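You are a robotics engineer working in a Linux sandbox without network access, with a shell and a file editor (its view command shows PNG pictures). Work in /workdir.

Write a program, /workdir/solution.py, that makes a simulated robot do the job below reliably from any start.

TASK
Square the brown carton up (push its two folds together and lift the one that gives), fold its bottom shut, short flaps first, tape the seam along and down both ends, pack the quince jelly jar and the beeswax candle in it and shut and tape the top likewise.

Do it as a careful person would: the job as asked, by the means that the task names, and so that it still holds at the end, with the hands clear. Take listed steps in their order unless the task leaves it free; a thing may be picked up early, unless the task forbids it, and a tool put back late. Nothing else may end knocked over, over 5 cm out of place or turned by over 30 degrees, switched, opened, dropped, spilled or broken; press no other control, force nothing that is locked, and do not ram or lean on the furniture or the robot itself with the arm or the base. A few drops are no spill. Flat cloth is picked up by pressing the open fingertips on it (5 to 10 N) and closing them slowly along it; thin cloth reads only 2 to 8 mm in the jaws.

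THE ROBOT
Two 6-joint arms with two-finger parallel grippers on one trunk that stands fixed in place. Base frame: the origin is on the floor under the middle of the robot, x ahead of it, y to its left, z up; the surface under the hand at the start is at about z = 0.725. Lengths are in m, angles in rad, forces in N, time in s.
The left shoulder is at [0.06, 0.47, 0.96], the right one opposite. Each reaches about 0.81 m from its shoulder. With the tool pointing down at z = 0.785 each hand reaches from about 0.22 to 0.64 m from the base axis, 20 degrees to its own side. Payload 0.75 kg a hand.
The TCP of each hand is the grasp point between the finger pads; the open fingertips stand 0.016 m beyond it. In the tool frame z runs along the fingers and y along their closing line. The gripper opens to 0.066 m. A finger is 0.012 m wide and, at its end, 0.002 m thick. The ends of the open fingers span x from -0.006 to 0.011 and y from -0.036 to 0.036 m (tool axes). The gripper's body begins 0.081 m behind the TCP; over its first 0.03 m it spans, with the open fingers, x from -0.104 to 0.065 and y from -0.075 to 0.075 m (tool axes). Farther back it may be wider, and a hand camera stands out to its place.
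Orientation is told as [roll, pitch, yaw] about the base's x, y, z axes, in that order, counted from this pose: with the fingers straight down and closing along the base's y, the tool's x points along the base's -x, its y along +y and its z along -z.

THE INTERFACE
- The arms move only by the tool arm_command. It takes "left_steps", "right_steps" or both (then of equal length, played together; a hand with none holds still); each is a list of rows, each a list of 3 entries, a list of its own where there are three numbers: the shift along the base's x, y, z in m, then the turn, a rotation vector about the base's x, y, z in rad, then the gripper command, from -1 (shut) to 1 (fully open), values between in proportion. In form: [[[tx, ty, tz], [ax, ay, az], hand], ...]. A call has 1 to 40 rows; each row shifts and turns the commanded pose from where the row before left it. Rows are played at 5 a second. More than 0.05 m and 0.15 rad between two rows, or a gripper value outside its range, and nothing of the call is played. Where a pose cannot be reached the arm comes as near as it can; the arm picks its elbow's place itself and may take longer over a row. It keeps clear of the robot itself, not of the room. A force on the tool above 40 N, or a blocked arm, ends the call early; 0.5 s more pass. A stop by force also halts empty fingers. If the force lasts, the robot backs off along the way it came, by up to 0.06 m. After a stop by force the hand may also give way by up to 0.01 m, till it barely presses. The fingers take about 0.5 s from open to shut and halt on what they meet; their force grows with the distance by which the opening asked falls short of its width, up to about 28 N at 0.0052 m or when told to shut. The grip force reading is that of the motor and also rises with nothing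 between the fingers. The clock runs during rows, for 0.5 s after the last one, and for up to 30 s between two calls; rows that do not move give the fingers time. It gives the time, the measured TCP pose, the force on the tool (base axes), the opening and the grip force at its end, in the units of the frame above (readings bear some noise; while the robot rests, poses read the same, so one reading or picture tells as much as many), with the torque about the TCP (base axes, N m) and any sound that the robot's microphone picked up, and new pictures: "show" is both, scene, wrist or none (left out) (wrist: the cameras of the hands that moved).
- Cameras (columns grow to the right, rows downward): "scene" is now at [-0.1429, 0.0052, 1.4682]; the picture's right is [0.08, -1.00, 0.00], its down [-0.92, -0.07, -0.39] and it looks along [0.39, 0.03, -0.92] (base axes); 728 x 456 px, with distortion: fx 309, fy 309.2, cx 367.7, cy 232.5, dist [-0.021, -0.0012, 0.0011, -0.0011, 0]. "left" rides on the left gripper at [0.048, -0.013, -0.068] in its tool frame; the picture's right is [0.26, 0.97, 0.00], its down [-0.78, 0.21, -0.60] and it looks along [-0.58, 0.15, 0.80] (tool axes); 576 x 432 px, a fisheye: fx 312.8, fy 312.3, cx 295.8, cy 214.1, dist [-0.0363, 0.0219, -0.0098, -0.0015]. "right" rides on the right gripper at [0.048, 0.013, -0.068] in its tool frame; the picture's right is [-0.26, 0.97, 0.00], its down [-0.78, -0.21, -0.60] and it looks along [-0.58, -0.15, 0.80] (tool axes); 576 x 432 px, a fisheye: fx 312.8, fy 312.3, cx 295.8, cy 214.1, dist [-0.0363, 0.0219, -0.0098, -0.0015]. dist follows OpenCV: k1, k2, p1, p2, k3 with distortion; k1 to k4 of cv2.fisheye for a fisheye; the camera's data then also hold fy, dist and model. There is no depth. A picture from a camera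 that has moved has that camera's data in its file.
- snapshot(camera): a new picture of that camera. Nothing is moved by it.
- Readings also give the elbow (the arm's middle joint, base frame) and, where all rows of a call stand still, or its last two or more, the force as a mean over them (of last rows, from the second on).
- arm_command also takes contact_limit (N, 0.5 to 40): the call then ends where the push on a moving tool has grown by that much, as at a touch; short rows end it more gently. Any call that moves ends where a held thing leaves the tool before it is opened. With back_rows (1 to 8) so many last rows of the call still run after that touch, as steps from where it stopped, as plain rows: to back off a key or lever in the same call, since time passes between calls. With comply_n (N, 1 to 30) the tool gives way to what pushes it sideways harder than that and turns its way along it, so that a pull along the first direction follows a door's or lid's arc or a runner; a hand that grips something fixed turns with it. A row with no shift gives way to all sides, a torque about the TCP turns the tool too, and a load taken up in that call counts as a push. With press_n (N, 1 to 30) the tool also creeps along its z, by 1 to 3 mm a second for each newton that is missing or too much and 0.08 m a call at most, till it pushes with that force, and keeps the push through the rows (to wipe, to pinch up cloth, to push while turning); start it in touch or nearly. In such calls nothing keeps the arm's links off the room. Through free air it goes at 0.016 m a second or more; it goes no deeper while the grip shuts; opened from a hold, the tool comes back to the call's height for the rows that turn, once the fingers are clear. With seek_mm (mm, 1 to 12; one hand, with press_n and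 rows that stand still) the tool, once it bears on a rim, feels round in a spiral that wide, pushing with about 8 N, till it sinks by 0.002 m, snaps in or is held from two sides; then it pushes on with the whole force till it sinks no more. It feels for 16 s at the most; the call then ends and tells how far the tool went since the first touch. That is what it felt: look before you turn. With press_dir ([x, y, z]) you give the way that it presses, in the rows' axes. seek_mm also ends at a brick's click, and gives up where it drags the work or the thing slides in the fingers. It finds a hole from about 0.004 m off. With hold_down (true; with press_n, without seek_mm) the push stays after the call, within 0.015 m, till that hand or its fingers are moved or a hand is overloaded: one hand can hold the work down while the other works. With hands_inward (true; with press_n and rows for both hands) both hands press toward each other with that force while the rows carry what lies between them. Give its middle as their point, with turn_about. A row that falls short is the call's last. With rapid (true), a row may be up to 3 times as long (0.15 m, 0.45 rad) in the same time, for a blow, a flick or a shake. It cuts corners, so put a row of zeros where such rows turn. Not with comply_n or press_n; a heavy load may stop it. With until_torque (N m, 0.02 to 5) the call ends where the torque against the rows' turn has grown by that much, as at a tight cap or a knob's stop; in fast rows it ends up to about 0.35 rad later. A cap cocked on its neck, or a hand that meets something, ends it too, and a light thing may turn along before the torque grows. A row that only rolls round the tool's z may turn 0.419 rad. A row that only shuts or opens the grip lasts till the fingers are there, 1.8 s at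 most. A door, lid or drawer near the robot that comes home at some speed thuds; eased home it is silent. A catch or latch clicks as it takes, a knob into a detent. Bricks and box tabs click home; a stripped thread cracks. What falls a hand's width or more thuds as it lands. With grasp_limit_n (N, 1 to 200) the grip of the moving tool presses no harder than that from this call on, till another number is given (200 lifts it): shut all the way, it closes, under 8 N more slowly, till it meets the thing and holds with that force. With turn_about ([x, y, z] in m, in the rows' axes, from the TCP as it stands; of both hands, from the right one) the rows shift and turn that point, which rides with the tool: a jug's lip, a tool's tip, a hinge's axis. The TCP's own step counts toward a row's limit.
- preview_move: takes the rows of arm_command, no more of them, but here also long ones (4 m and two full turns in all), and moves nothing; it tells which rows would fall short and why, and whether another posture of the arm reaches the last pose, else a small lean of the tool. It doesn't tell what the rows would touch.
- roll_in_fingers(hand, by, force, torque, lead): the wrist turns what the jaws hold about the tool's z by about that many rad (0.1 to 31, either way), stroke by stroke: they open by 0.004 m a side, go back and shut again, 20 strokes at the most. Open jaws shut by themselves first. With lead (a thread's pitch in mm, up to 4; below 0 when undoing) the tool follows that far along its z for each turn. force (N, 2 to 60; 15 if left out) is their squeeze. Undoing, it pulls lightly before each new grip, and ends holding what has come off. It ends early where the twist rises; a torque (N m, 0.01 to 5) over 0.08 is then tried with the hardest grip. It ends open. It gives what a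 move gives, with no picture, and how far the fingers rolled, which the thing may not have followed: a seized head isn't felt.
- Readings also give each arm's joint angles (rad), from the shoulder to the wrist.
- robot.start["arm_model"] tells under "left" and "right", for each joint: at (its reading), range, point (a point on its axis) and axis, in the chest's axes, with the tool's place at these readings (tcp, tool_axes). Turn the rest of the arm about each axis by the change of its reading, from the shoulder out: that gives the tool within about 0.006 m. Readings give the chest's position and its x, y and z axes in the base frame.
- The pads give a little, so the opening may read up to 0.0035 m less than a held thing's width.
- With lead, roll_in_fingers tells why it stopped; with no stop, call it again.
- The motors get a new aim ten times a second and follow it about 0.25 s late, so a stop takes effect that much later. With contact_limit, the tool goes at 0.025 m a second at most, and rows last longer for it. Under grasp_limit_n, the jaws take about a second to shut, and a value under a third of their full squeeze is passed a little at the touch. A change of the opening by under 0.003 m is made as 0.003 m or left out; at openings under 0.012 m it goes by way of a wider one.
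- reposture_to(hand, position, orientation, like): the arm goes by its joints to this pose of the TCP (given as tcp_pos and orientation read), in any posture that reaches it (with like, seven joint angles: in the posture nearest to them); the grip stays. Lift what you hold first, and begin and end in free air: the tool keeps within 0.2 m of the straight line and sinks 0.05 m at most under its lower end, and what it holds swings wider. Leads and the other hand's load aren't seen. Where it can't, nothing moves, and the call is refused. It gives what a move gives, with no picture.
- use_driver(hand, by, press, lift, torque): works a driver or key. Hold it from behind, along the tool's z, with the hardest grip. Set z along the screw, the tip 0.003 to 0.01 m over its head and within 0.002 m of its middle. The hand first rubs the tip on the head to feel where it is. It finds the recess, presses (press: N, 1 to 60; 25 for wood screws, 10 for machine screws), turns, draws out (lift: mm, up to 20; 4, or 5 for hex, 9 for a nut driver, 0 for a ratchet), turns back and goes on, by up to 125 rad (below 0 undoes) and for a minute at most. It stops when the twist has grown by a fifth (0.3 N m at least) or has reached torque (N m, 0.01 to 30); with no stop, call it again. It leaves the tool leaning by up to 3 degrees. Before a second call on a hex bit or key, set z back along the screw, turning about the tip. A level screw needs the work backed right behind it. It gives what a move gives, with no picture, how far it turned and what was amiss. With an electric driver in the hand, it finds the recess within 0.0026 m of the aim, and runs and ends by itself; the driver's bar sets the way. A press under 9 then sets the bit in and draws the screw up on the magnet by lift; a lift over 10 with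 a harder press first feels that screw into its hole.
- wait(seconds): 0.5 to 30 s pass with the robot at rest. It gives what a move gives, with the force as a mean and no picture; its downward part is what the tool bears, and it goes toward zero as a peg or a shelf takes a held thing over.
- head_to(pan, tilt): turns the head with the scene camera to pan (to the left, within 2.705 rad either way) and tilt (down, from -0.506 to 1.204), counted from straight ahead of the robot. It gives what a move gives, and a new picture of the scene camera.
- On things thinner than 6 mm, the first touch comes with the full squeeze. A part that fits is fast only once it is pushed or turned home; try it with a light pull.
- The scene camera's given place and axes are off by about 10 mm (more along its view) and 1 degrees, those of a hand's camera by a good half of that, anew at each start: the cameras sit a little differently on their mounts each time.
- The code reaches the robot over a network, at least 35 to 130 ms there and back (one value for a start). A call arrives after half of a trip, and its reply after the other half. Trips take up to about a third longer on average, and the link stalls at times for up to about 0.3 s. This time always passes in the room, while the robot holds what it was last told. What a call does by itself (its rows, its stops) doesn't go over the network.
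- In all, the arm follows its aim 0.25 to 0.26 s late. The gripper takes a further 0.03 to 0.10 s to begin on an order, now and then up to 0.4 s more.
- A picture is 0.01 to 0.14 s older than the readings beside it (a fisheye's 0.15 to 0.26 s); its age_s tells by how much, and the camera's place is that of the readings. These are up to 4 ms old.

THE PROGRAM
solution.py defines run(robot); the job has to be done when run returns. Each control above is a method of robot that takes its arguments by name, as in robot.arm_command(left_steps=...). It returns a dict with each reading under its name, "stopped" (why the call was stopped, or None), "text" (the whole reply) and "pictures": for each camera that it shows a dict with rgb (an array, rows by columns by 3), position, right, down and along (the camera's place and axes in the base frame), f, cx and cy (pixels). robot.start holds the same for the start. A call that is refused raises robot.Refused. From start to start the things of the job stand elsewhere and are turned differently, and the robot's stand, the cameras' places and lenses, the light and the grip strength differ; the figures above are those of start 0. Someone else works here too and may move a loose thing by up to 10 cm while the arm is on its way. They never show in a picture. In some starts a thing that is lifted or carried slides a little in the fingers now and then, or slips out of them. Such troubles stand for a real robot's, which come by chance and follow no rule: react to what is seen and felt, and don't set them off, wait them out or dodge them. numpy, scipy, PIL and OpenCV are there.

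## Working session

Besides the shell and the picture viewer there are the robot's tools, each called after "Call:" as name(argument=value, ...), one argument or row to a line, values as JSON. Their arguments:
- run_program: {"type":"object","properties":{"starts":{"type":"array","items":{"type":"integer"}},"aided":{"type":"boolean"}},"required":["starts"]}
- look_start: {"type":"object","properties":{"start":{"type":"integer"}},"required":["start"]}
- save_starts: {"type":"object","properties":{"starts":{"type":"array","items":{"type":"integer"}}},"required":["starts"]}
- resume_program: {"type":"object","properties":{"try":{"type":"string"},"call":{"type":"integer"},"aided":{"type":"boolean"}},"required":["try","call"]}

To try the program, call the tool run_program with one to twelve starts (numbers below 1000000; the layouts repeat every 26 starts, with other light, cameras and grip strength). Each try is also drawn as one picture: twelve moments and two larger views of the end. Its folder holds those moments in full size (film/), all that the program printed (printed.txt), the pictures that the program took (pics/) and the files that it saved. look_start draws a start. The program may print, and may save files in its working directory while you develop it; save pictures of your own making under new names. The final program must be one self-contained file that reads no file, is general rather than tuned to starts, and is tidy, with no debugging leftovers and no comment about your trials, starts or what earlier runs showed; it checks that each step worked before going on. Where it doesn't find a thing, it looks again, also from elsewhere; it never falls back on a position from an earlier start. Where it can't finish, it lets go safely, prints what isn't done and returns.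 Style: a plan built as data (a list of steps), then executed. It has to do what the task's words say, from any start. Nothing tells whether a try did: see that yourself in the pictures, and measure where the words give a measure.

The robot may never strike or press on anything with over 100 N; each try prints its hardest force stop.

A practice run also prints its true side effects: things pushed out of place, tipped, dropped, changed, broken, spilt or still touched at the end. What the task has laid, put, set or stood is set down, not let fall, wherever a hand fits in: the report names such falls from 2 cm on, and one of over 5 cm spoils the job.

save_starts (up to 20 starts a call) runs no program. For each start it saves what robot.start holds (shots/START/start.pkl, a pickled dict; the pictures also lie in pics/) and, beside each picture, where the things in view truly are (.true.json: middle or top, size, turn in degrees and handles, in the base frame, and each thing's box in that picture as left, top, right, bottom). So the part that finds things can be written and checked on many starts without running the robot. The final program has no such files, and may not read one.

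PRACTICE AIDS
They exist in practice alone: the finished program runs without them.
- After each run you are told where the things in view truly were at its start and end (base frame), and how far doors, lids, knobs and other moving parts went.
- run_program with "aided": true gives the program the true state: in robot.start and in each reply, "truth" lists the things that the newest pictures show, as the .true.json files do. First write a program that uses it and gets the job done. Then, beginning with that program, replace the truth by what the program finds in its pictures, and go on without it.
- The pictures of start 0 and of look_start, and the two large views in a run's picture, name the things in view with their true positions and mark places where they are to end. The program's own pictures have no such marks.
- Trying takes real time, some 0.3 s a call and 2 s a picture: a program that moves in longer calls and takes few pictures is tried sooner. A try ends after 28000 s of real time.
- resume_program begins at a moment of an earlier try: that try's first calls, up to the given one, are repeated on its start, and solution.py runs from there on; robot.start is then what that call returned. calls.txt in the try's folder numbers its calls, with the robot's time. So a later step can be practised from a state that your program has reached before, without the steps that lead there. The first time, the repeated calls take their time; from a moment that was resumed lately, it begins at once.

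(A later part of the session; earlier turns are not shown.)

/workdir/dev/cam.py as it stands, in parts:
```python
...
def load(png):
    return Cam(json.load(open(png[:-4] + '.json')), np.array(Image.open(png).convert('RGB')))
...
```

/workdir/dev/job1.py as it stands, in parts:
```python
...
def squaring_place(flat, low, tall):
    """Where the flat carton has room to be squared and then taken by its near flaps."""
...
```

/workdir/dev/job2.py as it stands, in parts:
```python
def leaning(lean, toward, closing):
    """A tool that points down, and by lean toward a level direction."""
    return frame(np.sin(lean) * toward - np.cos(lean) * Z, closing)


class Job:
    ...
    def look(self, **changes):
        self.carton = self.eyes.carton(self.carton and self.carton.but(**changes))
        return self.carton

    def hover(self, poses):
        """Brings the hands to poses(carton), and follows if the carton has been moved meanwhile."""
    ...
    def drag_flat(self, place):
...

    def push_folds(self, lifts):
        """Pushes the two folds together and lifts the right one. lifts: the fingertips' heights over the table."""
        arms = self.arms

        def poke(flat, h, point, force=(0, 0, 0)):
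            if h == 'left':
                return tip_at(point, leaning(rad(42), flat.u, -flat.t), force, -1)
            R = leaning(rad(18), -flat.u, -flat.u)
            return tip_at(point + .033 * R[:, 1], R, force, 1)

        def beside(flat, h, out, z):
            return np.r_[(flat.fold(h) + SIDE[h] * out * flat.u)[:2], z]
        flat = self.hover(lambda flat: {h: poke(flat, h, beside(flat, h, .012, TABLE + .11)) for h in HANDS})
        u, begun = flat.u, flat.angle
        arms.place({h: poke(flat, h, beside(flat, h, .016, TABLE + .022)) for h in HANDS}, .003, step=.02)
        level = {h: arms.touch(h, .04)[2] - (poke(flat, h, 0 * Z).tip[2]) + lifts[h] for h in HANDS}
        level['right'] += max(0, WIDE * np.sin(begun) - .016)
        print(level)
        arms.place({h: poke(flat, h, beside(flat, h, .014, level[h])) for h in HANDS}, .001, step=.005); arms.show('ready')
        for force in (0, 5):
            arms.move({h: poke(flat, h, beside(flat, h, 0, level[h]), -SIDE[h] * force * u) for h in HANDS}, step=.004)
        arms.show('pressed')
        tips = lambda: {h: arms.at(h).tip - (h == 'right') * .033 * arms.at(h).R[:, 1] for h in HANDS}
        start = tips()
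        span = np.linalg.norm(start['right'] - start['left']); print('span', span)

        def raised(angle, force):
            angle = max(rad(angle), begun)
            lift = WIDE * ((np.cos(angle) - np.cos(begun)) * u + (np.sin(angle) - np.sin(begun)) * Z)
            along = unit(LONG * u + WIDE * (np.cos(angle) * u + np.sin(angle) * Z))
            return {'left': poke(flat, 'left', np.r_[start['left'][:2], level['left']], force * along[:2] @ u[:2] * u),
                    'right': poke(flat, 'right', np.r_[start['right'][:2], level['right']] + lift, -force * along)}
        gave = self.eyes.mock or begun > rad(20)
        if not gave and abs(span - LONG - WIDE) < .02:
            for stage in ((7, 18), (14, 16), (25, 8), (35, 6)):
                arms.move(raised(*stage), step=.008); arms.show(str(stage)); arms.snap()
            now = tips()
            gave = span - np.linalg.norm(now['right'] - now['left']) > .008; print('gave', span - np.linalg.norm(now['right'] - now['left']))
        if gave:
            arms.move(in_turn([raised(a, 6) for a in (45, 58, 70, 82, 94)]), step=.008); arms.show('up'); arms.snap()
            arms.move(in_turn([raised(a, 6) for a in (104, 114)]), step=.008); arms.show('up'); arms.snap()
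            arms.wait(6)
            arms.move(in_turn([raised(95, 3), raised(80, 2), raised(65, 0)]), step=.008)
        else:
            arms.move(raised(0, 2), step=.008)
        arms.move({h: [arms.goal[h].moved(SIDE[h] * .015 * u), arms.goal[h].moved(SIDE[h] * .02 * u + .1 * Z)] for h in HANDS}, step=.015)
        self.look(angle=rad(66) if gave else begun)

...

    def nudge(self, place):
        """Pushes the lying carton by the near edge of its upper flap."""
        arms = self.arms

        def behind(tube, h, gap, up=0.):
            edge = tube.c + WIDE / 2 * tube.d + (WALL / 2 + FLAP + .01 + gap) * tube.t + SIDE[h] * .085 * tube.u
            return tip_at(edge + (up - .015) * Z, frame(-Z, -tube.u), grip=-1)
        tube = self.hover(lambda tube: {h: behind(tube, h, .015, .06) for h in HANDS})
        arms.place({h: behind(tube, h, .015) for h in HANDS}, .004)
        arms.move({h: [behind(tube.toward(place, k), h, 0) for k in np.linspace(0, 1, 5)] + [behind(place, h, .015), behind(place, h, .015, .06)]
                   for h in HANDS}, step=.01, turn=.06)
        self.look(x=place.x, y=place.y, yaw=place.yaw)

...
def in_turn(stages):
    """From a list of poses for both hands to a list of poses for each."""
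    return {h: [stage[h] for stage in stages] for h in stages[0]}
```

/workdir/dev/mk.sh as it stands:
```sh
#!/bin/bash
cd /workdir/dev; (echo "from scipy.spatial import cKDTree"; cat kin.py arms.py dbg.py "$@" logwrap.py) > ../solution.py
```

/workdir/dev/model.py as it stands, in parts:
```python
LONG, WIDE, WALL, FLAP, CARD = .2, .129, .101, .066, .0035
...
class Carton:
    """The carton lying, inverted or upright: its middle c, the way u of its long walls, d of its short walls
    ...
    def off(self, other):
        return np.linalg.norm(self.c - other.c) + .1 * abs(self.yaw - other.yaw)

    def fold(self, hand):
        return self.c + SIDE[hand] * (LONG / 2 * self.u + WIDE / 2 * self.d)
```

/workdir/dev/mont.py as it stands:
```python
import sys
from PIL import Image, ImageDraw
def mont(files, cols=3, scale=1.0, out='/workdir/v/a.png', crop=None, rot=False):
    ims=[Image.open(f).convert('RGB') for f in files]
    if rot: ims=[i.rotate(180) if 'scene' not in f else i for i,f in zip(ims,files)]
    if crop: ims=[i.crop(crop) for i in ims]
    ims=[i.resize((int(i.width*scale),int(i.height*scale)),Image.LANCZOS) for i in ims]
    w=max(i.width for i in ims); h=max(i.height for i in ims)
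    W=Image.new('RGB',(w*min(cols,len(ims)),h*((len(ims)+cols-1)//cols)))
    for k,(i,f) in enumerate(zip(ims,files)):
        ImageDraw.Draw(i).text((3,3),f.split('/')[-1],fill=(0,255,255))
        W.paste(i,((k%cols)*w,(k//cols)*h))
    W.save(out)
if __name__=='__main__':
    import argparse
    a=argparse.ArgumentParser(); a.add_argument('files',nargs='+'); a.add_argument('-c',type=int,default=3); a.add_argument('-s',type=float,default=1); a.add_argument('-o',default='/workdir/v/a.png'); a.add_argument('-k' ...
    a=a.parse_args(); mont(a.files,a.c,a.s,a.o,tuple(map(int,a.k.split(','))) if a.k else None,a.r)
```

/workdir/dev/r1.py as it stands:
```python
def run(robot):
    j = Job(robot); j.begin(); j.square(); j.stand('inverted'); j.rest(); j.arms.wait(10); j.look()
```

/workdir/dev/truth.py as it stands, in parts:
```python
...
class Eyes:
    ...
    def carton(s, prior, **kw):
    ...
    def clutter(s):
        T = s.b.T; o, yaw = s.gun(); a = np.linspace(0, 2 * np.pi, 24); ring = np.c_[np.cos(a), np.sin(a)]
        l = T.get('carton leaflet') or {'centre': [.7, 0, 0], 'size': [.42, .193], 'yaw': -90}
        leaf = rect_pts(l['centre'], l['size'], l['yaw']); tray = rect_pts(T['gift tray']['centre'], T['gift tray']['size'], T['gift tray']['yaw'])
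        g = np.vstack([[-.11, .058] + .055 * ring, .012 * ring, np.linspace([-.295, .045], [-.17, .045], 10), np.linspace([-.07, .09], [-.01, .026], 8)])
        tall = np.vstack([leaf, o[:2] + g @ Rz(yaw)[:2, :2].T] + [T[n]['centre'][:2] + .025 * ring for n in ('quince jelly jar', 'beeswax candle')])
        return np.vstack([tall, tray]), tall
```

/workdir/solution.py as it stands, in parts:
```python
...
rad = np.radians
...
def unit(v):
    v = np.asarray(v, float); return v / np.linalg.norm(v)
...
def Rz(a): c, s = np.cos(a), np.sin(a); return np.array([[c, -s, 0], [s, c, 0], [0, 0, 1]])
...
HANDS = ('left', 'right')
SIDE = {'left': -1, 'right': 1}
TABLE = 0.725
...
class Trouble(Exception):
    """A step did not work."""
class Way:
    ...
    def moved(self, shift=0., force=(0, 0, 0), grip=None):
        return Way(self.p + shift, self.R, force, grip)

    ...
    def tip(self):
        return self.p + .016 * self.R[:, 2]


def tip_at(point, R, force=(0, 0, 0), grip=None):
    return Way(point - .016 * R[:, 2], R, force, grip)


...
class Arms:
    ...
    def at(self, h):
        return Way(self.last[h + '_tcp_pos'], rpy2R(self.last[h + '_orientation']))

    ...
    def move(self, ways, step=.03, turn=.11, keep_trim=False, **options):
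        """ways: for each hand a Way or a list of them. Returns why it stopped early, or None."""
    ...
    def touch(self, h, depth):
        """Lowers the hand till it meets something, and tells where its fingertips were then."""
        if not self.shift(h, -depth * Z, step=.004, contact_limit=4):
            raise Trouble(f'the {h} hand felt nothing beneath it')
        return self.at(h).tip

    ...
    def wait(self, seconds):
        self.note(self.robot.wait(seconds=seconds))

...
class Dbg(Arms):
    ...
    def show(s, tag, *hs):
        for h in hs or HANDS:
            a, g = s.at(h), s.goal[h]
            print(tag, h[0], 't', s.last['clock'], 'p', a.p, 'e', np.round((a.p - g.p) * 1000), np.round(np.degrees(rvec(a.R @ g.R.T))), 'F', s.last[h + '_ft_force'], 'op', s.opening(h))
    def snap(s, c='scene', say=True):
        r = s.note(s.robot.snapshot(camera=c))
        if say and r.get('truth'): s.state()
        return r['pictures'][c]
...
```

Call:
run_program(
  starts=[0],
  aided=true,
)

```text
start 0: the program crashed; ended at 221 s after 179 calls; force stops 0; side effects: none; picture: runs/060_start0/film.png
truly, at the start (base frame, m): brown carton middle [0.354, 0.005, 0.727], turned -75.0 degrees; quince jelly jar middle [0.427, 0.326, 0.763], turned -84.0 degrees; brown carton inside top [0.311, -0.007, 0.793], turned -75.0 degrees; beeswax candle middle [0.337, 0.317, 0.76], turned 6.0 degrees; brown carton left bottom flap middle [0.268, 0.018, 0.733], turned to 0.0 degrees (shut 90.0, open 0.0); brown carton front bottom flap middle [0.273, -0.017, 0.727], turned to 0.0 degrees (shut 90.0, open 0.0); brown carton left wall middle [0.345, 0.039, 0.733], turned to 2.0 degrees (shut 90.0, open 0.0); brown carton back bottom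 flap middle [0.306, -0.142, 0.735], turned to 0.0 degrees (shut 90.0, open 0.0); brown carton left top flap middle [0.423, 0.059, 0.733], turned to 0.0 degrees (shut 90.0, open 0.0); brown carton back wall middle [0.387, -0.121, 0.735], turned to 178.0 degrees (shut 90.0, open 0.0); brown carton front top flap middle [0.435, 0.026, 0.727], turned to 0.0 degrees (shut 90.0, open 0.0); gift tray middle [0.382, 0.321, 0.732], turned -84.0 degrees; brown carton back top flap middle [0.468, -0.1, 0.735], turned to 0.0 degrees (shut 90.0, open 0.0); green tape gun middle [0.383, -0.346, 0.754], turned 7.0 degrees
truly, at the end (base frame, m): brown carton middle [0.459, 0.062, 0.727], turned -89.0 degrees; quince jelly jar middle [0.427, 0.326, 0.763], turned -84.0 degrees; brown carton inside top [0.414, 0.061, 0.793], turned -89.0 degrees; beeswax candle middle [0.337, 0.317, 0.76], turned 6.0 degrees; brown carton left wall middle [0.458, 0.097, 0.733], turned to 2.0 degrees (shut 90.0, open 0.0); brown carton left bottom flap middle [0.379, 0.096, 0.733], turned to 0.0 degrees (shut 90.0, open 0.0); brown carton left top flap middle [0.538, 0.098, 0.733], turned to 0.0 degrees (shut 90.0, open 0.0); brown carton front bottom flap middle [0.375, 0.06, 0.727], turned to 0.1 degrees (shut 90.0, open 0.0); brown carton front top flap middle [0.543, 0.063, 0.727], turned to 0.0 degrees (shut 90.0, open 0.0); gift tray middle [0.382, 0.321, 0.732], turned -84.0 degrees; brown carton back wall middle [0.461, -0.068, 0.735], turned to 178.0 degrees (shut 90.0, open 0.0); brown carton back top flap middle [0.545, -0.067, 0.735], turned to 0.0 degrees (shut 90.0, open 0.0); brown carton back bottom flap middle [0.377, -0.07, 0.735], turned to 0.0 degrees (shut 90.0, open 0.0);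 carton leaflet middle [0.747, -0.074, 0.858], turned -106.0 degrees; green tape gun middle [0.383, -0.346, 0.754], turned 7.0 degrees
truly, parts that move: brown carton left bottom flap turns from 90 (shut) to 0 (open) degrees: 0 at the start, 0 to 0 on the way, 0 at the end; brown carton front bottom flap turns from 90 (shut) to 0 (open) degrees: 0 at the start, 0 to 0.2 on the way, 0.1 at the end; brown carton left wall turns from 90 (shut) to 0 (open) degrees: 2 at the start, 2 to 2.1 on the way, 2 at the end; brown carton back bottom flap turns from 90 (shut) to 0 (open) degrees: 0 at the start, 0 to 0 on the way, 0 at the end; brown carton left top flap turns from 90 (shut) to 0 (open) degrees: 0 at the start, 0 to 0 on the way, 0 at the end; brown carton back wall turns from 90 (shut) to 0 (open) degrees: 178 at the start, 177.9 to 178 on the way, 178 at the end; brown carton front top flap turns from 90 (shut) to 0 (open) degrees: 0 at the start, 0 to 0 on the way, 0 at the end; brown carton back top flap turns from 90 (shut) to 0 (open) degrees: 0 at the start, 0 to 0 on the way, 0 at the end
 0.] F [-2.3, -7.0, 2.2] op 0.0659
span 0.3294807818447547
(7, 18) l t 198.3 p [0.425 0.099 0.757] e [-28. -44.   9.] [-1. -0. -6.] F [-2.8, 0.0, 1.3] op 0.0
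(7, 18) r t 198.3 p [ 0.434 -0.114  0.772] e [-44.  55.  -2.] [1. 1. 6.] F [-1.2, 1.4, -1.2] op 0.0659
   TRUE wall 2 b[0 ? 0 0] t[0 ? 0 0] ton [0.458, 0.04, 0.727] y-86.0 t0
(14, 16) l t 199.4 p [0.432 0.106 0.757] e [-20. -37.   9.] [-1. -0. -5.] F [-2.6, 0.2, 2.1] op 0.0
(14, 16) r t 199.4 p [ 0.447 -0.117  0.789] e [-30.  49.  -1.] [1. 0. 5.] F [0.0, -0.3, -1.7] op 0.0659
   TRUE wall 2 b[0 ? 0 0] t[0 ? 0 0] ton [0.458, 0.04, 0.727] y-86.0 t0
(25, 8) l t 200.8 p [0.444 0.123 0.754] e [ -8. -20.   6.] [-1. -0. -2.] F [-0.4, 0.3, 0.9] op 0.0
(25, 8) r t 200.8 p [ 0.46  -0.133  0.811] e [-17.  25.  -2.] [1. 0. 3.] F [0.4, 0.2, -2.2] op 0.0659
   TRUE wall 2 b[0 ? 0 0] t[0 ? 0 0] ton [0.458, 0.04, 0.727] y-86.0 t0
(35, 6) l t 202.2 p [0.447 0.127 0.754] e [ -5. -16.   6.] [-1. -0. -2.] F [1.1, 0.3, 0.2] op 0.0
(35, 6) r t 202.2 p [ 0.463 -0.13   0.83 ] e [-12.  17.  -2.] [0. 1. 2.] F [1.0, 0.8, -2.1] op 0.0659
   TRUE wall 2 b[0 ? 0 0] t[0 ? 0 0] ton [0.458, 0.04, 0.727] y-86.0 t0
gave 0.04967703309741078
up l t 206.7 p [0.448 0.128 0.753] e [ -4. -15.   5.] [-1. -0. -2.] F [-1.0, 0.3, 3.4] op 0.0
up r t 206.7 p [ 0.453 -0.02   0.88 ] e [-13.  12.  -7.] [-0.  0.  2.] F [-4.0, -3.4, -0.6] op 0.0659
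   TRUE wall 2 b[0 ? 0 0] t[0 ? 0 0] ton [0.458, 0.04, 0.727] y-86.0 t0
up l t 208.5 p [0.448 0.128 0.753] e [ -4. -15.   5.] [-1. -0. -1.] F [-0.1, -1.4, 4.3] op 0.0
up r t 208.5 p [0.449 0.022 0.866] e [-12.  11. -10.] [-0.  0.  2.] F [-5.2, -5.7, -1.1] op 0.0659
   TRUE wall 2 b[0 ? 0 0] t[0 ? 0 0] ton [0.458, 0.04, 0.727] y-86.0 t0
   TRUE wall 2 b[0 ? 0 0] t[0 ? 0 0] ton [0.459, 0.062, 0.727] y-89.0 t0
   carton lying [ 0.46  -0.002  0.731] yaw -89.4 angle 2.0 [0. 0. 0. 0.]
Traceback (most recent call last):
  File "solution.py", line 588, in run
    try: _run(L)
         ~~~~^^^
  File "solution.py", line 572, in run
    j = Job(robot); j.begin(); j.square(); j.stand('inverted'); j.rest(); j.arms.wait(10); j.look()
                               ~~~~~~~~^^
  File "solution.py", line 516, in square
    raise Trouble('the carton would not open')
<run_path>.Trouble: the carton would not open
```

```bash
cd /workdir; grep -v "TRUE\|STOP" runs/060_start0/printed.txt | cut -c1-170 | grep -v "^up\|^(25\|^(35" | head -50; ls runs/060_start0/pics | head -20
```

```text
   carton lying [ 0.37  -0.057  0.731] yaw -75.5 angle 2.0 [0. 0. 0. 0.]
   carton lying [ 0.37  -0.057  0.731] yaw -75.5 angle 2.0 [0. 0. 0. 0.]
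   carton lying [ 0.438 -0.025  0.731] yaw -87.1 angle 2.0 [0. 0. 0. 0.]
   carton lying [ 0.438 -0.025  0.731] yaw -87.1 angle 2.0 [0. 0. 0. 0.]
{'left': np.float64(0.734742605392488), 'right': np.float64(0.7348524800458401)}
ready l t 40.9 p [0.429 0.163 0.747] e [ 1. -1.  0.] [-0. -0. -0.] F [-0.7, -0.6, -2.0] op 0.0
ready r t 40.9 p [ 0.446 -0.177  0.761] e [-0.  1.  1.] [ 0. -0. -0.] F [2.4, 1.7, -1.0] op 0.0655
pressed l t 43.8 p [0.433 0.149 0.748] e [ 3. -0.  1.] [-0. -0.  0.] F [-1.9, 6.1, 2.0] op 0.0
pressed r t 43.8 p [ 0.445 -0.165  0.759] e [-0. -2. -1.] [-1.  0.  0.] F [-2.2, -7.0, 0.9] op 0.0659
span 0.3304733379590461
(7, 18) l t 45.4 p [0.437 0.145 0.75 ] e [ 4. -4.  3.] [-0. -0. -0.] F [-4.2, 18.1, 5.7] op 0.0
(7, 18) r t 45.4 p [ 0.442 -0.167  0.762] e [-3. -2. -9.] [-1.  1.  0.] F [1.2, -16.4, -1.8] op 0.0662
(14, 16) l t 46.5 p [0.437 0.146 0.75 ] e [ 4. -3.  3.] [-0. -0. -0.] F [-3.2, 19.9, 5.8] op 0.0
(14, 16) r t 46.5 p [ 0.443 -0.165  0.777] e [ -1.  -4. -10.] [-1.  1.  0.] F [-1.4, -17.6, -1.5] op 0.0662
gave 0.0029668527880940543
   carton lying [ 0.44  -0.025  0.731] yaw -88.9 angle 2.0 [0. 0. 0. 0.]
   carton lying [ 0.44  -0.025  0.731] yaw -88.9 angle 2.0 [0. 0. 0. 0.]
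{'left': np.float64(0.7349093264176962), 'right': np.float64(0.733320328050575)}
ready l t 65.9 p [0.436 0.164 0.746] e [-0. -0. -0.] [ 0.  0. -0.] F [-0.4, 0.1, -0.9] op 0.0
ready r t 65.9 p [ 0.443 -0.177  0.758] e [-1.  0. -0.] [-0.  0.  0.] F [-0.3, 0.1, -2.4] op 0.0655
pressed l t 68.6 p [0.441 0.15  0.749] e [5. 0. 2.] [-0. -1.  0.] F [-1.4, 6.1, 0.5] op 0.0
pressed r t 68.6 p [ 0.444 -0.164  0.759] e [ 1. -0. -0.] [-0.  0. -0.] F [-3.2, -7.5, 0.3] op 0.0659
span 0.3297465163196894
(7, 18) l t 70.2 p [0.444 0.147 0.75 ] e [ 2. -3.  3.] [-0. -0. -0.] F [-4.8, 22.5, 5.2] op 0.0
(7, 18) r t 70.2 p [ 0.445 -0.165  0.761] e [ 1. -2. -9.] [-1.  1.  0.] F [-0.4, -19.7, -1.6] op 0.0662
(14, 16) l t 71.2 p [0.444 0.148 0.75 ] e [ 3. -2.  3.] [-0. -0. -0.] F [-3.3, 19.1, 4.1] op 0.0
(14, 16) r t 71.2 p [ 0.445 -0.164  0.776] e [ 2. -4. -9.] [-1.  1.  0.] F [0.1, -19.3, -1.5] op 0.0662
gave 0.0017732124688166206
   carton lying [ 0.442 -0.022  0.731] yaw -90.6 angle 2.0 [0. 0. 0. 0.]
   carton lying [ 0.442 -0.022  0.731] yaw -90.6 angle 2.0 [0. 0. 0. 0.]
{'left': np.float64(0.7350845266913126), 'right': np.float64(0.7373147028718309)}
ready l t 89.9 p [0.443 0.166 0.746] e [-2. -1. -1.] [ 0. -0. -0.] F [2.7, -1.5, -3.6] op 0.0
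ready r t 89.9 p [ 0.441 -0.174  0.763] e [1. 1. 0.] [-0.  0.  0.] F [1.0, 0.0, -2.3] op 0.0655
pressed l t 92.6 p [0.447 0.153 0.749] e [ 2. -0.  2.] [-0. -0.  1.] F [-1.6, 6.1, 2.5] op 0.0
pressed r t 92.6 p [ 0.442 -0.161  0.762] e [ 1. -1. -1.] [-0. -0. -0.] F [-2.4, -6.8, 0.6] op 0.0659
span 0.32995360783976657
(7, 18) l t 94.2 p [0.421 0.109 0.757] e [-25. -43.  10.] [-1. -0. -5.] F [-1.9, 1.8, 1.5] op 0.0
(7, 18) r t 94.2 p [ 0.419 -0.119  0.778] e [-23.  42.   4.] [ 1. -0.  4.] F [0.4, -1.1, -1.6] op 0.0655
(14, 16) l t 95.2 p [0.424 0.112 0.756] e [-23. -41.   9.] [-1. -0. -5.] F [-0.7, 0.5, 0.2] op 0.0
(14, 16) r t 95.2 p [ 0.421 -0.118  0.792] e [-21.  40.   2.] [ 1. -0.  4.] F [0.5, 0.2, -1.6] op 0.0655
gave 0.046179886418054206
   carton lying [ 0.439 -0.045  0.731] yaw -85.4 angle 2.0 [0. 0. 0. 0.]
   carton lying [ 0.439 -0.045  0.731] yaw -85.4 angle 2.0 [0. 0. 0. 0.]
   carton lying [ 0.457 -0.033  0.731] yaw -84.9 angle 2.0 [0. 0. 0. 0.]
   carton lying [ 0.457 -0.033  0.731] yaw -84.9 angle 2.0 [0. 0. 0. 0.]
{'left': np.float64(0.7340126972744923), 'right': np.float64(0.7355098369355656)}
ready l t 147.6 p [0.439 0.155 0.746] e [-1. -0. -0.] [-0.  0.  0.] F [1.2, -1.0, -1.8] op 0.0
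ready r t 147.6 p [ 0.472 -0.183  0.763] e [2. 2. 2.] [ 0. -1.  0.] F [2.0, 2.1, -1.2] op 0.0659
pressed l t 150.5 p [0.444 0.143 0.745] e [ 3.  2. -1.] [ 0. -0.  0.] F [-2.9, 8.1, 4.0] op 0.0
pressed r t 150.5 p [ 0.473 -0.173  0.761] e [ 4. -2.  1.] [-0. -0. -0.] F [-2.3, -8.2, 0.9] op 0.0659
000_left.json
000_left.png
000_right.json
000_right.png
000_scene.json
000_scene.png
004_scene.json
004_scene.png
005_scene.json
005_scene.png
006_scene.json
006_scene.png
008_scene.json
008_scene.png
018_scene.json
018_scene.png
019_scene.json
019_scene.png
022_scene.json
022_scene.png
```

```bash
cd /workdir/dev; python3 - <<'E'
s=open('job2.py').read()
a=s.index("    def push_folds"); b=s.index("    def nudge")
new='''    def push_folds(self, lifts):
        """Pushes the two folds together and lifts the right one. lifts: the fingertips' heights over the table."""
        arms = self.arms

        def poke(flat, h, point, force=(0, 0, 0), roll=0.):
            """The left hand pushes with its shut fingers, the right one with the outer of its open ones."""
            if h == 'left':
                R = leaning(rad(33 + 10 * roll), flat.u, -flat.u) @ Rz(roll * np.pi / 2)
                return tip_at(point + roll * (.006 * Z - .006 * flat.u), R, force, -1)
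            R = leaning(rad(18), -flat.u, -flat.u)
            return tip_at(point + .033 * R[:, 1], R, force, 1)

        def beside(flat, h, out, z):
            return np.r_[(flat.fold(h) + SIDE[h] * out * flat.u)[:2], z]

        def tips():
            return {h: arms.at(h).tip - (h == 'right') * .033 * arms.at(h).R[:, 1] for h in HANDS}

        def span():
            return np.linalg.norm(tips()['right'] - tips()['left'])
        flat = self.hover(lambda flat: {h: poke(flat, h, beside(flat, h, .012, TABLE + .11)) for h in HANDS})
        u, begun = flat.u, flat.angle
        arms.place({h: poke(flat, h, beside(flat, h, .016, TABLE + .02)) for h in HANDS}, .003, step=.02)
        level = {h: arms.touch(h, .04)[2] - poke(flat, h, 0 * Z).tip[2] + lifts[h] for h in HANDS}
        level['right'] += max(0, WIDE * np.sin(begun) - .016)
        print(level)
        arms.place({h: poke(flat, h, beside(flat, h, .014, level[h])) for h in HANDS}, .001, step=.005); arms.show('ready')
        for force in (0, 5):
            arms.move({h: poke(flat, h, beside(flat, h, 0, level[h]), -SIDE[h] * force * u) for h in HANDS}, step=.004)
        arms.show('pressed')
        start, first_span = tips(), span(); print('span', first_span)

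        def raised(angle, force, roll=0.):
            angle = max(rad(angle), begun)
            lift = WIDE * ((np.cos(angle) - np.cos(begun)) * u + (np.sin(angle) - np.sin(begun)) * Z)
            along = unit(LONG * u + WIDE * (np.cos(angle) * u + np.sin(angle) * Z))
            return {'left': poke(flat, 'left', np.r_[start['left'][:2], level['left']], force * (along @ u) * u, roll),
                    'right': poke(flat, 'right', np.r_[start['right'][:2], level['right']] + lift, -force * along)}

        def gives():
            if begun > rad(20) or self.eyes.mock:
                return True
            for angle, force in ((7, 18), (14, 16), (25, 8), (35, 6)):
                if abs(span() - LONG - WIDE) > .022:
                    return False
                arms.move(raised(angle, force), step=.008); arms.show(str(angle)); arms.snap(); print(first_span - span())
            return first_span - span() > .007
        gave = gives()
        if gave:
            arms.move(in_turn([raised(48, 5), raised(60, 5), raised(62, 5, .5), raised(64, 5, 1)]), step=.008); arms.show('rolled'); arms.snap()
            arms.move(in_turn([raised(a, 6, 1) for a in (76, 88, 100)]), step=.008); arms.show('up'); arms.snap()
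            arms.move(in_turn([raised(a, 6, 1) for a in (110, 120)]), step=.008); arms.show('up'); arms.snap()
            arms.wait(6)
            arms.move(in_turn([raised(100, 3, 1), raised(85, 2, 1), raised(70, 0, 1)]), step=.008)
        else:
            arms.move({h: arms.at(h).moved(SIDE[h] * .005 * u) for h in HANDS}, step=.008)
        arms.move({h: [arms.goal[h].moved(SIDE[h] * .015 * u), arms.goal[h].moved(SIDE[h] * .02 * u + .1 * Z)] for h in HANDS}, step=.015)
        self.look(angle=rad(66) if gave else begun)

    def square(self):
        for left, right in ((.0035, .0085), (.002, .0085), (.0035, .0105), (.005, .007), (.002, .0065), (.005, .0105)):
            for _ in range(3 * (self.carton.angle < rad(20))):
                place = squaring_place(self.carton, *self.eyes.clutter())
                if self.carton.off(place) < .014:
                    break
                self.drag_flat(place)
            self.push_folds({'left': left, 'right': right})
            if self.carton.angle > rad(52):
                return
        raise Trouble('the carton would not open')

'''
s=s[:a]+new+s[b:]
open('job2.py','w').write(s)
E
./mk.sh model.py truth.py job1.py job2.py r1.py
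cat > t10.py <<'E'
exec(open('/workdir/solution.py').read())
flat=Carton('lying',.45,-.02,rad(-90),0.03)
print(leaning(rad(43), flat.u, -flat.u) @ Rz(np.pi / 2)); print(leaning(rad(43), flat.u, -flat.t))
E
python3 t10.py; for i in 3 ; do echo "== $i"; python3 mock.py ../shots/$i 2>&1 | grep "##\|!!!\|Err\|Trou" | tail -22; done
```

```text
[[-0.     1.     0.   ]
 [ 0.731  0.    -0.682]
 [-0.682 -0.    -0.731]]
[[-0.     1.     0.   ]
 [ 0.731  0.    -0.682]
 [-0.682 -0.    -0.731]]
== 3
   ## near touch:217 {'right-table': 0.013}
   ## near push_folds:509 {'hands': 0.015}
   ## near stand:558 {'left-board': 0.005}
   ## near stand:558 {'left-board': 0.014}
   ## near stand:559 {'left-board': 0.011}
```

Call:
run_program(
  starts=[0],
  aided=true,
)

```text
start 0: the program ran to its end; ended at 123 s after 74 calls; force stops 0; side effects: none; picture: runs/061_start0/film.png
truly, at the start (base frame, m): brown carton middle [0.354, 0.005, 0.727], turned -75.0 degrees; quince jelly jar middle [0.427, 0.326, 0.763], turned -84.0 degrees; brown carton inside top [0.311, -0.007, 0.793], turned -75.0 degrees; beeswax candle middle [0.337, 0.317, 0.76], turned 6.0 degrees; brown carton left bottom flap middle [0.268, 0.018, 0.733], turned to 0.0 degrees (shut 90.0, open 0.0); brown carton front bottom flap middle [0.273, -0.017, 0.727], turned to 0.0 degrees (shut 90.0, open 0.0); brown carton left wall middle [0.345, 0.039, 0.733], turned to 2.0 degrees (shut 90.0, open 0.0); brown carton back bottom flap middle [0.306, -0.142, 0.735], turned to 0.0 degrees (shut 90.0, open 0.0); brown carton left top flap middle [0.423, 0.059, 0.733], turned to 0.0 degrees (shut 90.0, open 0.0); brown carton back wall middle [0.387, -0.121, 0.735], turned to 178.0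 degrees (shut 90.0, open 0.0); brown carton front top flap middle [0.435, 0.026, 0.727], turned to 0.0 degrees (shut 90.0, open 0.0); gift tray middle [0.382, 0.321, 0.732], turned -84.0 degrees; brown carton back top flap middle [0.468, -0.1, 0.735], turned to 0.0 degrees (shut 90.0, open 0.0); green tape gun middle [0.383, -0.346, 0.754], turned 7.0 degrees
truly, at the end (base frame, m): brown carton middle [0.265, 0.002, 0.841], turned -90.0 degrees; quince jelly jar middle [0.427, 0.326, 0.763], turned -84.0 degrees; brown carton inside top [0.332, 0.002, 0.886], turned -90.0 degrees; beeswax candle middle [0.337, 0.317, 0.76], turned 6.0 degrees; green tape gun middle [0.383, -0.346, 0.754], turned 7.0 degrees; gift tray middle [0.382, 0.321, 0.732], turned -84.0 degrees; brown carton right bottom flap middle [0.332, -0.101, 0.921], turned to -1.1 degrees (shut 90.0, open 0.0); brown carton left bottom flap middle [0.332, 0.102, 0.921], turned to 1.2 degrees (shut 90.0, open 0.0); brown carton left wall middle [0.332, 0.103, 0.841], turned to 88.9 degrees (shut 90.0, open 0.0); brown carton right wall middle [0.332, -0.101, 0.841], turned to 88.9 degrees (shut 90.0, open 0.0); brown carton left top flap middle [0.332, 0.103, 0.762], turned to -0.0 degrees (shut 90.0, open 0.0); brown carton right top flap middle [0.332, -0.101, 0.762], turned to 0.0 degrees (shut 90.0, open 0.0); brown carton back bottom flap middle [0.398, 0.0, 0.925], turned to 0.5 degrees (shut 90.0, open 0.0); brown carton front bottom flap middle [0.266, 0.002, 0.925], turned to 1.3 degrees (shut 90.0, open 0.0); brown carton back wall middle [0.399, 0.0, 0.841], turned to 91.1 degrees (shut 90.0, open 0.0)
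truly, parts that move: brown carton left bottom flap turns from 90 (shut) to 0 (open) degrees: 0 at the start, 0 to 5.4 on the way, 1.2 at the end; brown carton front bottom flap turns from 90 (shut) to 0 (open) degrees: 0 at the start, 0 to 1.4 on the way, 1.3 at the end; brown carton left wall turns from 90 (shut) to 0 (open) degrees: 2 at the start, 2 to 135 on the way, 88.9 at the end; brown carton back bottom flap turns from 90 (shut) to 0 (open) degrees: 0 at the start, 0 to 0.6 on the way, 0.5 at the end; brown carton left top flap turns from 90 (shut) to 0 (open) degrees: 0 at the start, 0 to 0 on the way, -0 at the end; brown carton back wall turns from 90 (shut) to 0 (open) degrees: 178 at the start, 45 to 178 on the way, 91.1 at the end; brown carton front top flap turns from 90 (shut) to 0 (open) degrees: 0 at the start, 0 to 1.3 on the way, 1.3 at the end; brown carton back top flap turns from 90 (shut) to 0 (open) degrees: 0 at the start, 0 to 0 on the way, 0 at the end
 [ 0.441 -0.093  0.872] e [ 4. -1. -0.] [ 0. -1. -0.] F [-1.4, -5.9, 5.0] op 0.0659
   TRUE wall 66 b[0 0 0 0] t[0 ? 0 0] ton [0.43, 0.04, 0.731] y-85.0 t2
up l t 53.0 p [0.425 0.155 0.749] e [-7. -4. -0.] [-0.  2. -2.] F [-1.6, 2.2, -0.4] op 0.0
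up r t 53.0 p [ 0.432 -0.005  0.882] e [-3.  8. -1.] [ 0. -1.  1.] F [-1.8, -4.6, 3.7] op 0.0655
   TRUE wall 108 b[0 0 0 0] t[0 0 0 0] ton [0.428, 0.038, 0.732] y-85.0 t3
up l t 54.9 p [0.435 0.167 0.749] e [ 3.  8. -0.] [-0.  2.  0.] F [1.1, 7.9, -0.5] op 0.0
up r t 54.9 p [0.434 0.028 0.861] e [ 1. -1. -7.] [-1.  0.  0.] F [-5.9, -13.4, 6.1] op 0.0659
   TRUE wall 135 b[0 0 0 0] t[0 0 0 0] ton [0.434, 0.024, 0.741] y-87.0 t8
   TRUE wall 76 b[0 0 0 0] t[0 ? 0 0] ton [0.429, 0.02, 0.727] y-85.0 t0
   carton lying [0.43  0.004 0.791] yaw -85.4 angle 75.8 [ 0. -0.  0.  0.]
   TRUE wall 76 b[0 0 0 0] t[0 ? 0 0] ton [0.429, 0.02, 0.727] y-85.0 t0
   carton lying [0.43  0.004 0.791] yaw -85.4 angle 75.8 [ 0. -0.  0.  0.]
   TRUE wall 75 b[0 0 0 1] t[0 ? 0 0] ton [0.451, 0.021, 0.727] y-91.0 t0
   carton lying [0.451 0.005 0.791] yaw -91.1 angle 75.4 [ 0. -0.  0.  1.]
   TRUE wall 75 b[0 ? 0 1] t[0 ? 0 0] ton [0.451, 0.021, 0.727] y-91.0 t0
   carton lying [0.451 0.005 0.791] yaw -91.1 angle 75.4 [ 0. -0.  0.  1.]
pinch l t 93.0 p [0.37  0.116 0.776] e [5. 4. 1.] [-0. -0.  0.] F [-0.9, 4.4, 1.5] op 0.0026
pinch r t 93.0 p [ 0.366 -0.096  0.775] e [ 5. -4. -1.] [ 0. -0. -1.] F [-1.5, -3.7, 4.1] op 0.0026
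   TRUE wall 88 b[5 ? 1 1] t[0 0 0 0] ton [0.467, 0.006, 0.728] y-96.0 t1
turned l t 102.0 p [0.317 0.1   0.964] e [ 1. -2.  1.] [0. 0. 0.] F [-2.4, 2.8, -0.5] op 0.0022
turned r t 102.0 p [ 0.316 -0.101  0.962] e [-0.  0. -1.] [ 0.  0. -0.] F [3.5, 4.1, -0.9] op 0.0022
   TRUE wall 88 b[3 -0 1 1] t[0 ? 1 0] ton [0.266, 0.002, 0.859] y-90.0 t89
   STOP stopped in row 5 (left hand): the force on the tool changed by as much as was asked; the commanded pose now li
down l t 104.1 p [0.317 0.099 0.95 ] e [0. 0. 0.] [0. 0. 0.] F [-2.5, 0.6, -0.8] op 0.0022
down r t 104.1 p [ 0.314 -0.102  0.952] e [0. 0. 0.] [0. 0. 0.] F [-3.4, -1.0, -0.9] op 0.0022
   TRUE wall 89 b[4 -1 1 1] t[0 ? 1 0] ton [0.265, 0.0, 0.846] y-90.0 t90
   TRUE wall 89 b[1 -1 1 1] t[0 ? 1 0] ton [0.265, 0.002, 0.841] y-90.0 t90
   carton inverted [0.331 0.001 0.841] yaw -90.0 angle 88.9 [ 1. -1.  1.  0.]
   TRUE wall 89 b[1 -1 1 1] t[0 ? ? ?] ton [0.265, 0.002, 0.841] y-90.0 t90
   carton inverted [0.331 0.001 0.841] yaw -90.0 angle 88.9 [ 1. -1.  1.  0.]
```

```bash
cd /workdir; cat > dev/p.sh <<'E'
#!/bin/bash
# p.sh RUN [pattern] : printed output, shortened
f=$(ls -d /workdir/runs/$1* | head -1); grep -v "STOP" $f/printed.txt | sed 's/  */ /g; s/np.float64//g' | cut -c1-${W:-150} | grep -E "${2:-.}"
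E
chmod +x dev/p.sh; dev/p.sh 061 | head -60
```

```text
 TRUE wall 2 b[? ? ? 0] t[0 ? ? 0] ton [0.354, 0.005, 0.727] y-75.0 t0
 carton lying [ 0.37 -0.057 0.731] yaw -75.5 angle 2.0 [0. 0. 0. 0.]
 TRUE wall 2 b[0 ? 0 0] t[0 ? 0 0] ton [0.354, 0.005, 0.727] y-75.0 t0
 carton lying [ 0.37 -0.057 0.731] yaw -75.5 angle 2.0 [0. 0. 0. 0.]
 TRUE wall 2 b[0 ? 0 0] t[0 ? 0 0] ton [0.434, 0.041, 0.727] y-88.0 t0
 carton lying [ 0.436 -0.023 0.731] yaw -88.3 angle 2.0 [0. 0. 0. 0.]
 TRUE wall 2 b[0 ? 0 0] t[0 ? 0 0] ton [0.434, 0.041, 0.727] y-88.0 t0
 carton lying [ 0.436 -0.023 0.731] yaw -88.3 angle 2.0 [0. 0. 0. 0.]
{'left': (0.7312713747024518), 'right': (0.7351847781020316)}
ready l t 36.5 p [0.429 0.162 0.745] e [-1. -1. 0.] [ 0. -0. -0.] F [1.3, -1.3, -1.6] op 0.0
ready r t 36.5 p [ 0.441 -0.175 0.761] e [0. 1. 1.] [ 0. -0. -0.] F [3.2, 1.8, -1.2] op 0.0655
pressed l t 39.2 p [0.432 0.151 0.745] e [1. 1. 0.] [ 0. -0. 0.] F [-1.6, 5.5, 1.0] op 0.0
pressed r t 39.2 p [ 0.439 -0.164 0.76 ] e [-1. -3. -1.] [-0. 0. -0.] F [-1.9, -7.3, 0.6] op 0.0659
span 0.3329324222986886
7 l t 40.8 p [0.433 0.148 0.746] e [ 1. -3. 2.] [-0. -0. -0.] F [-3.2, 18.5, 0.0] op 0.0
7 r t 40.8 p [ 0.436 -0.166 0.764] e [-3. -3. -7.] [-1. 1. -0.] F [1.9, -15.4, -1.6] op 0.0662
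 TRUE wall 4 b[0 ? 0 0] t[0 ? 0 0] ton [0.434, 0.038, 0.728] y-89.0 t1
0.0009670704441198663
14 l t 41.9 p [0.433 0.148 0.746] e [ 1. -3. 1.] [ 0. -0. -1.] F [-1.1, 18.0, 0.0] op 0.0
14 r t 41.9 p [ 0.441 -0.164 0.781] e [ 2. -3. -6.] [-1. 0. 0.] F [-0.3, -16.9, -0.2] op 0.0662
 TRUE wall 12 b[0 0 0 0] t[0 ? 0 0] ton [0.436, 0.038, 0.727] y-88.0 t0
0.002451250254842108
25 l t 43.3 p [0.434 0.148 0.746] e [ 2. -3. 1.] [-0. -0. -0.] F [-0.9, 8.4, -0.7] op 0.0
25 r t 43.3 p [ 0.442 -0.157 0.805] e [ 3. -5. -6.] [-0. 0. -0.] F [-0.7, -8.7, -0.3] op 0.0659
 TRUE wall 23 b[0 0 0 0] t[0 ? 0 0] ton [0.437, 0.037, 0.728] y-88.0 t0
0.006315056705707034
35 l t 44.5 p [0.434 0.149 0.746] e [ 2. -2. 1.] [-0. -0. -0.] F [-0.3, 7.3, -1.1] op 0.0
35 r t 44.5 p [ 0.442 -0.146 0.825] e [ 3. -5. -5.] [-1. -0. -0.] F [0.5, -7.0, -0.1] op 0.0659
 TRUE wall 34 b[0 0 0 0] t[0 ? 0 0] ton [0.437, 0.038, 0.728] y-88.0 t1
0.01249991579939419
rolled l t 50.0 p [0.426 0.155 0.748] e [-6. -4. -1.] [ 0. 2. -2.] F [-0.3, 3.0, -0.2] op 0.0
rolled r t 50.0 p [ 0.441 -0.093 0.872] e [ 4. -1. -0.] [ 0. -1. -0.] F [-1.4, -5.9, 5.0] op 0.0659
 TRUE wall 66 b[0 0 0 0] t[0 ? 0 0] ton [0.43, 0.04, 0.731] y-85.0 t2
up l t 53.0 p [0.425 0.155 0.749] e [-7. -4. -0.] [-0. 2. -2.] F [-1.6, 2.2, -0.4] op 0.0
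up r t 53.0 p [ 0.432 -0.005 0.882] e [-3. 8. -1.] [ 0. -1. 1.] F [-1.8, -4.6, 3.7] op 0.0655
 TRUE wall 108 b[0 0 0 0] t[0 0 0 0] ton [0.428, 0.038, 0.732] y-85.0 t3
up l t 54.9 p [0.435 0.167 0.749] e [ 3. 8. -0.] [-0. 2. 0.] F [1.1, 7.9, -0.5] op 0.0
up r t 54.9 p [0.434 0.028 0.861] e [ 1. -1. -7.] [-1. 0. 0.] F [-5.9, -13.4, 6.1] op 0.0659
 TRUE wall 135 b[0 0 0 0] t[0 0 0 0] ton [0.434, 0.024, 0.741] y-87.0 t8
 TRUE wall 76 b[0 0 0 0] t[0 ? 0 0] ton [0.429, 0.02, 0.727] y-85.0 t0
 carton lying [0.43 0.004 0.791] yaw -85.4 angle 75.8 [ 0. -0. 0. 0.]
 TRUE wall 76 b[0 0 0 0] t[0 ? 0 0] ton [0.429, 0.02, 0.727] y-85.0 t0
 carton lying [0.43 0.004 0.791] yaw -85.4 angle 75.8 [ 0. -0. 0. 0.]
 TRUE wall 75 b[0 0 0 1] t[0 ? 0 0] ton [0.451, 0.021, 0.727] y-91.0 t0
 carton lying [0.451 0.005 0.791] yaw -91.1 angle 75.4 [ 0. -0. 0. 1.]
 TRUE wall 75 b[0 ? 0 1] t[0 ? 0 0] ton [0.451, 0.021, 0.727] y-91.0 t0
 carton lying [0.451 0.005 0.791] yaw -91.1 angle 75.4 [ 0. -0. 0. 1.]
pinch l t 93.0 p [0.37 0.116 0.776] e [5. 4. 1.] [-0. -0. 0.] F [-0.9, 4.4, 1.5] op 0.0026
pinch r t 93.0 p [ 0.366 -0.096 0.775] e [ 5. -4. -1.] [ 0. -0. -1.] F [-1.5, -3.7, 4.1] op 0.0026
 TRUE wall 88 b[5 ? 1 1] t[0 0 0 0] ton [0.467, 0.006, 0.728] y-96.0 t1
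turned l t 102.0 p [0.317 0.1 0.964] e [ 1. -2. 1.] [0. 0. 0.] F [-2.4, 2.8, -0.5] op 0.0022
turned r t 102.0 p [ 0.316 -0.101 0.962] e [-0. 0. -1.] [ 0. 0. -0.] F [3.5, 4.1, -0.9] op 0.0022
 TRUE wall 88 b[3 -0 1 1] t[0 ? 1 0] ton [0.266, 0.002, 0.859] y-90.0 t89
down l t 104.1 p [0.317 0.099 0.95 ] e [0. 0. 0.] [0. 0. 0.] F [-2.5, 0.6, -0.8] op 0.0022
down r t 104.1 p [ 0.314 -0.102 0.952] e [0. 0. 0.] [0. 0. 0.] F [-3.4, -1.0, -0.9] op 0.0022
 TRUE wall 89 b[4 -1 1 1] t[0 ? 1 0] ton [0.265, 0.0, 0.846] y-90.0 t90
 TRUE wall 89 b[1 -1 1 1] t[0 ? 1 0] ton [0.265, 0.002, 0.841] y-90.0 t90
 carton inverted [0.331 0.001 0.841] yaw -90.0 angle 88.9 [ 1. -1. 1. 0.]
 TRUE wall 89 b[1 -1 1 1] t[0 ? ? ?] ton [0.265, 0.002, 0.841] y-90.0 t90
 carton inverted [0.331 0.001 0.841] yaw -90.0 angle 88.9 [ 1. -1. 1. 0.]
```

```bash
cd /workdir; ls runs/058*/pics | grep png | tr '\n' ' '; echo; W=130 dev/p.sh 058 | grep -v "))" | head -50; python3 - <<'E'
import pickle,glob
names=set()
for f in sorted(glob.glob('/workdir/runs/05*/log.pkl')):
    for n,kw,r in pickle.load(open(f,'rb')):
        for t in r.get('truth') or []: names.add(t['name'])
print(names)
E
```

```text
198_scene.png 199_scene.png 201_right.png 203_right.png 205_right.png 207_right.png 209_right.png 211_right.png 213_right.png 215_right.png 217_right.png 219_right.png 222_right.png 225_right.png 226_scene.png 228_right.png 230_right.png 232_right.png 234_right.png 237_scene.png 240_right.png 241_scene.png 243_right.png 244_scene.png 247_left.png 249_right.png 251_right.png 253_right.png 255_right.png 257_right.png 260_right.png 262_right.png 264_right.png 266_right.png 268_right.png 270_right.png 271_left.png 
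 TRUE wall 87 b[103 102 91 89] t[-0 0 2 ?] ton [0.37, -0.108, 0.841] y-34.0 t90
near read -140 5 -66 | true -137 10 -66 lam -13 tilt 0 | Fs -2.1 Fz -4.1 T -0.05 op 0.0216 
touch read -102 1 -64 | true -122 -4 -72 lam -8 tilt -1 | Fs -7.9 Fz -4.8 T 0.94 op 0.022 
up read -111 1 -57 | true -121 3 -65 lam -7 tilt -1 | Fs -8.3 Fz -4.3 T 1.01 op 0.022 
up read -110 1 -50 | true -122 2 -58 lam -6 tilt -1 | Fs -5.9 Fz -6.6 T 1.02 op 0.022 
up read -110 -0 -44 | true -121 1 -52 lam -6 tilt -1 | Fs -5.7 Fz -5.9 T 1.01 op 0.022 
up read -110 -0 -36 | true -121 1 -44 lam -6 tilt -1 | Fs -5.2 Fz -7.3 T 1.03 op 0.022 
up read -110 -1 -29 | true -121 1 -37 lam -6 tilt -1 | Fs -7.1 Fz -6.0 T 0.99 op 0.022 
up read -110 -1 -22 | true -120 1 -30 lam -7 tilt -1 | Fs -5.6 Fz -5.9 T 0.97 op 0.022 
up read -109 -1 -15 | true -121 3 -23 lam -7 tilt -0 | Fs -5.5 Fz -5.9 T 0.96 op 0.022 
up read -109 -2 -8 | true -123 1 -16 lam -6 tilt -1 | Fs -5.4 Fz -6.0 T 0.96 op 0.022 
bias [ 0.011 -0.007 -0.006]
ease read -95 -1 18 | true -99 6 15 lam -7 tilt -0 | Fs -2.3 Fz -3.1 T -0.09 op 0.022 
down read -95 5 12 | true -94 11 10 lam -8 tilt -0 | Fs -1.6 Fz 1.6 T -0.30 op 0.0216 
top read -86 7 8 | true -71 16 11 lam -7 tilt 3 | Fs -2.7 Fz 3.3 T -0.34 op 0.0216 
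top read -66 9 8 | true -53 10 11 lam -6 tilt 4 | Fs 1.1 Fz -3.1 T -0.11 op 0.0216 
top read -48 8 7 | true -32 11 12 lam -7 tilt 4 | Fs -1.8 Fz 2.2 T -0.27 op 0.0216 
top read -28 7 7 | true -13 12 11 lam -7 tilt 6 | Fs -2.2 Fz 2.5 T -0.31 op 0.0216 
 TRUE wall 87 b[109 102 91 90] t[-0 0 2 ?] ton [0.37, -0.108, 0.841] y-34.0 t90
top read 25 6 11 | true 34 21 14 lam 13 tilt 10 | Fs -0.6 Fz 1.8 T 0.01 op 0.0216 
top read 59 6 8 | true 60 21 18 lam 34 tilt 14 | Fs -2.2 Fz -0.8 T 0.12 op 0.0216 
4
held l t 320.0 p [ 0.473 -0.035 0.906] e [ 4. -3. 4.] [ 1. 3. -1.] F [-0.8, 2.6, 21.6] op 0.0
top read 63 5 6 | true 68 15 18 lam 50 tilt 17 | Fs -2.3 Fz -1.2 T 0.08 op 0.0216 
top read 69 5 6 | true 73 6 18 lam 51 tilt 17 | Fs -3.3 Fz -1.2 T 0.17 op 0.0216 
top read 76 5 6 | true 81 7 19 lam 51 tilt 17 | Fs -2.7 Fz -2.0 T 0.18 op 0.0216 
top read 83 4 6 | true 87 3 19 lam 51 tilt 16 | Fs -3.3 Fz -1.0 T 0.20 op 0.0216 
top read 97 5 2 | true 102 3 14 lam 50 tilt 16 | Fs -1.5 Fz -2.2 T -0.03 op 0.0216 
top read 108 5 -6 | true 112 4 6 lam 48 tilt 16 | Fs -2.2 Fz -4.4 T -0.29 op 0.0216 
top read 114 5 -8 | true 119 5 4 lam 48 tilt 17 | Fs -3.6 Fz -3.7 T -0.30 op 0.0216 
top read 122 5 -7 | true 127 3 6 lam 48 tilt 16 | Fs -3.0 Fz -5.4 T -0.31 op 0.0216 
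top read 129 5 -7 | true 132 4 6 lam 48 tilt 16 | Fs -4.0 Fz -4.7 T -0.32 op 0.0216 
top read 136 5 -6 | true 140 3 6 lam 48 tilt 16 | Fs -3.0 Fz -4.1 T -0.28 op 0.0216 
top read 143 4 -7 | true 148 2 5 lam 48 tilt 16 | Fs -4.0 Fz -5.2 T -0.27 op 0.0216 
bias [ 0.022 -0.091 0.015]
Traceback (most recent call last):
 File "solution.py", line 488, in run
 try: _run(L)
 ~~~~^^^
 File "solution.py", line 464, in run
 P.leg('out', [(.09, .016, 52), (.128, .016, 52), (.128, -.008, 52)], .005); b.settle(['right'])
 ~~~~~^^^^^^^^^^^^^^^^^^^^^^^^^^^^^^^^^^^^^^^^^^^^^^^^^^^^^^^^^^^^^^^^^^^^^
 File "solution.py", line 429, in leg
 b = t.b; why = b.move({'right': [t.way(*p) for p in pts]}, step=step, turn=.06)
 ~~~~~~^^^^^^^^^^^^^^^^^^^^^^^^^^^^^^^^^^^^^^^^^^^^^^^^^^^^^^^^^^
 File "solution.py", line 168, in move
 q = nearest_joints(h, way, q)
{'brown carton', 'brown carton left wall', 'brown carton left bottom flap', 'brown carton inside', 'brown carton right top flap', 'brown carton right bottom flap', 'brown carton right wall', 'brown carton front bottom flap', 'brown carton left top flap', 'brown carton back top flap', 'beeswax candle', 'carton leaflet', 'green tape gun', 'brown carton back wall', 'gift tray', 'quince jelly jar', 'brown carton front top flap', 'brown carton back bottom flap'}
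```

```bash
cd /workdir/runs/058_start0/pics; python3 /workdir/dev/mont.py 199_scene.png 226_scene.png 237_scene.png 244_scene.png -c 2 -s 2.4 -k 260,90,530,300 -o /workdir/v/a.png; python3 /workdir/dev/mont.py 203_right.png 225_right.png 240_right.png 247_left.png -c 2 -s 1 -o /workdir/v/b.png
```

```text
bash: cd: /workdir/runs/058_start0/pics: No such file or directory
Traceback (most recent call last):
  File "/workdir/dev/mont.py", line 17, in <module>
    a=a.parse_args(); mont(a.files,a.c,a.s,a.o,tuple(map(int,a.k.split(','))) if a.k else None,a.r)
                      ~~~~^^^^^^^^^^^^^^^^^^^^^^^^^^^^^^^^^^^^^^^^^^^^^^^^^^^^^^^^^^^^^^^^^^^^^^^^^
  File "/workdir/dev/mont.py", line 4, in mont
    ims=[Image.open(f).convert('RGB') for f in files]
         ~~~~~~~~~~^^^
FileNotFoundError: [Errno 2] No such file or directory: '199_scene.png'
Traceback (most recent call last):
  File "/workdir/dev/mont.py", line 17, in <module>
    a=a.parse_args(); mont(a.files,a.c,a.s,a.o,tuple(map(int,a.k.split(','))) if a.k else None,a.r)
                      ~~~~^^^^^^^^^^^^^^^^^^^^^^^^^^^^^^^^^^^^^^^^^^^^^^^^^^^^^^^^^^^^^^^^^^^^^^^^^
  File "/workdir/dev/mont.py", line 4, in mont
    ims=[Image.open(f).convert('RGB') for f in files]
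         ~~~~~~~~~~^^^
FileNotFoundError: [Errno 2] No such file or directory: '203_right.png'
```

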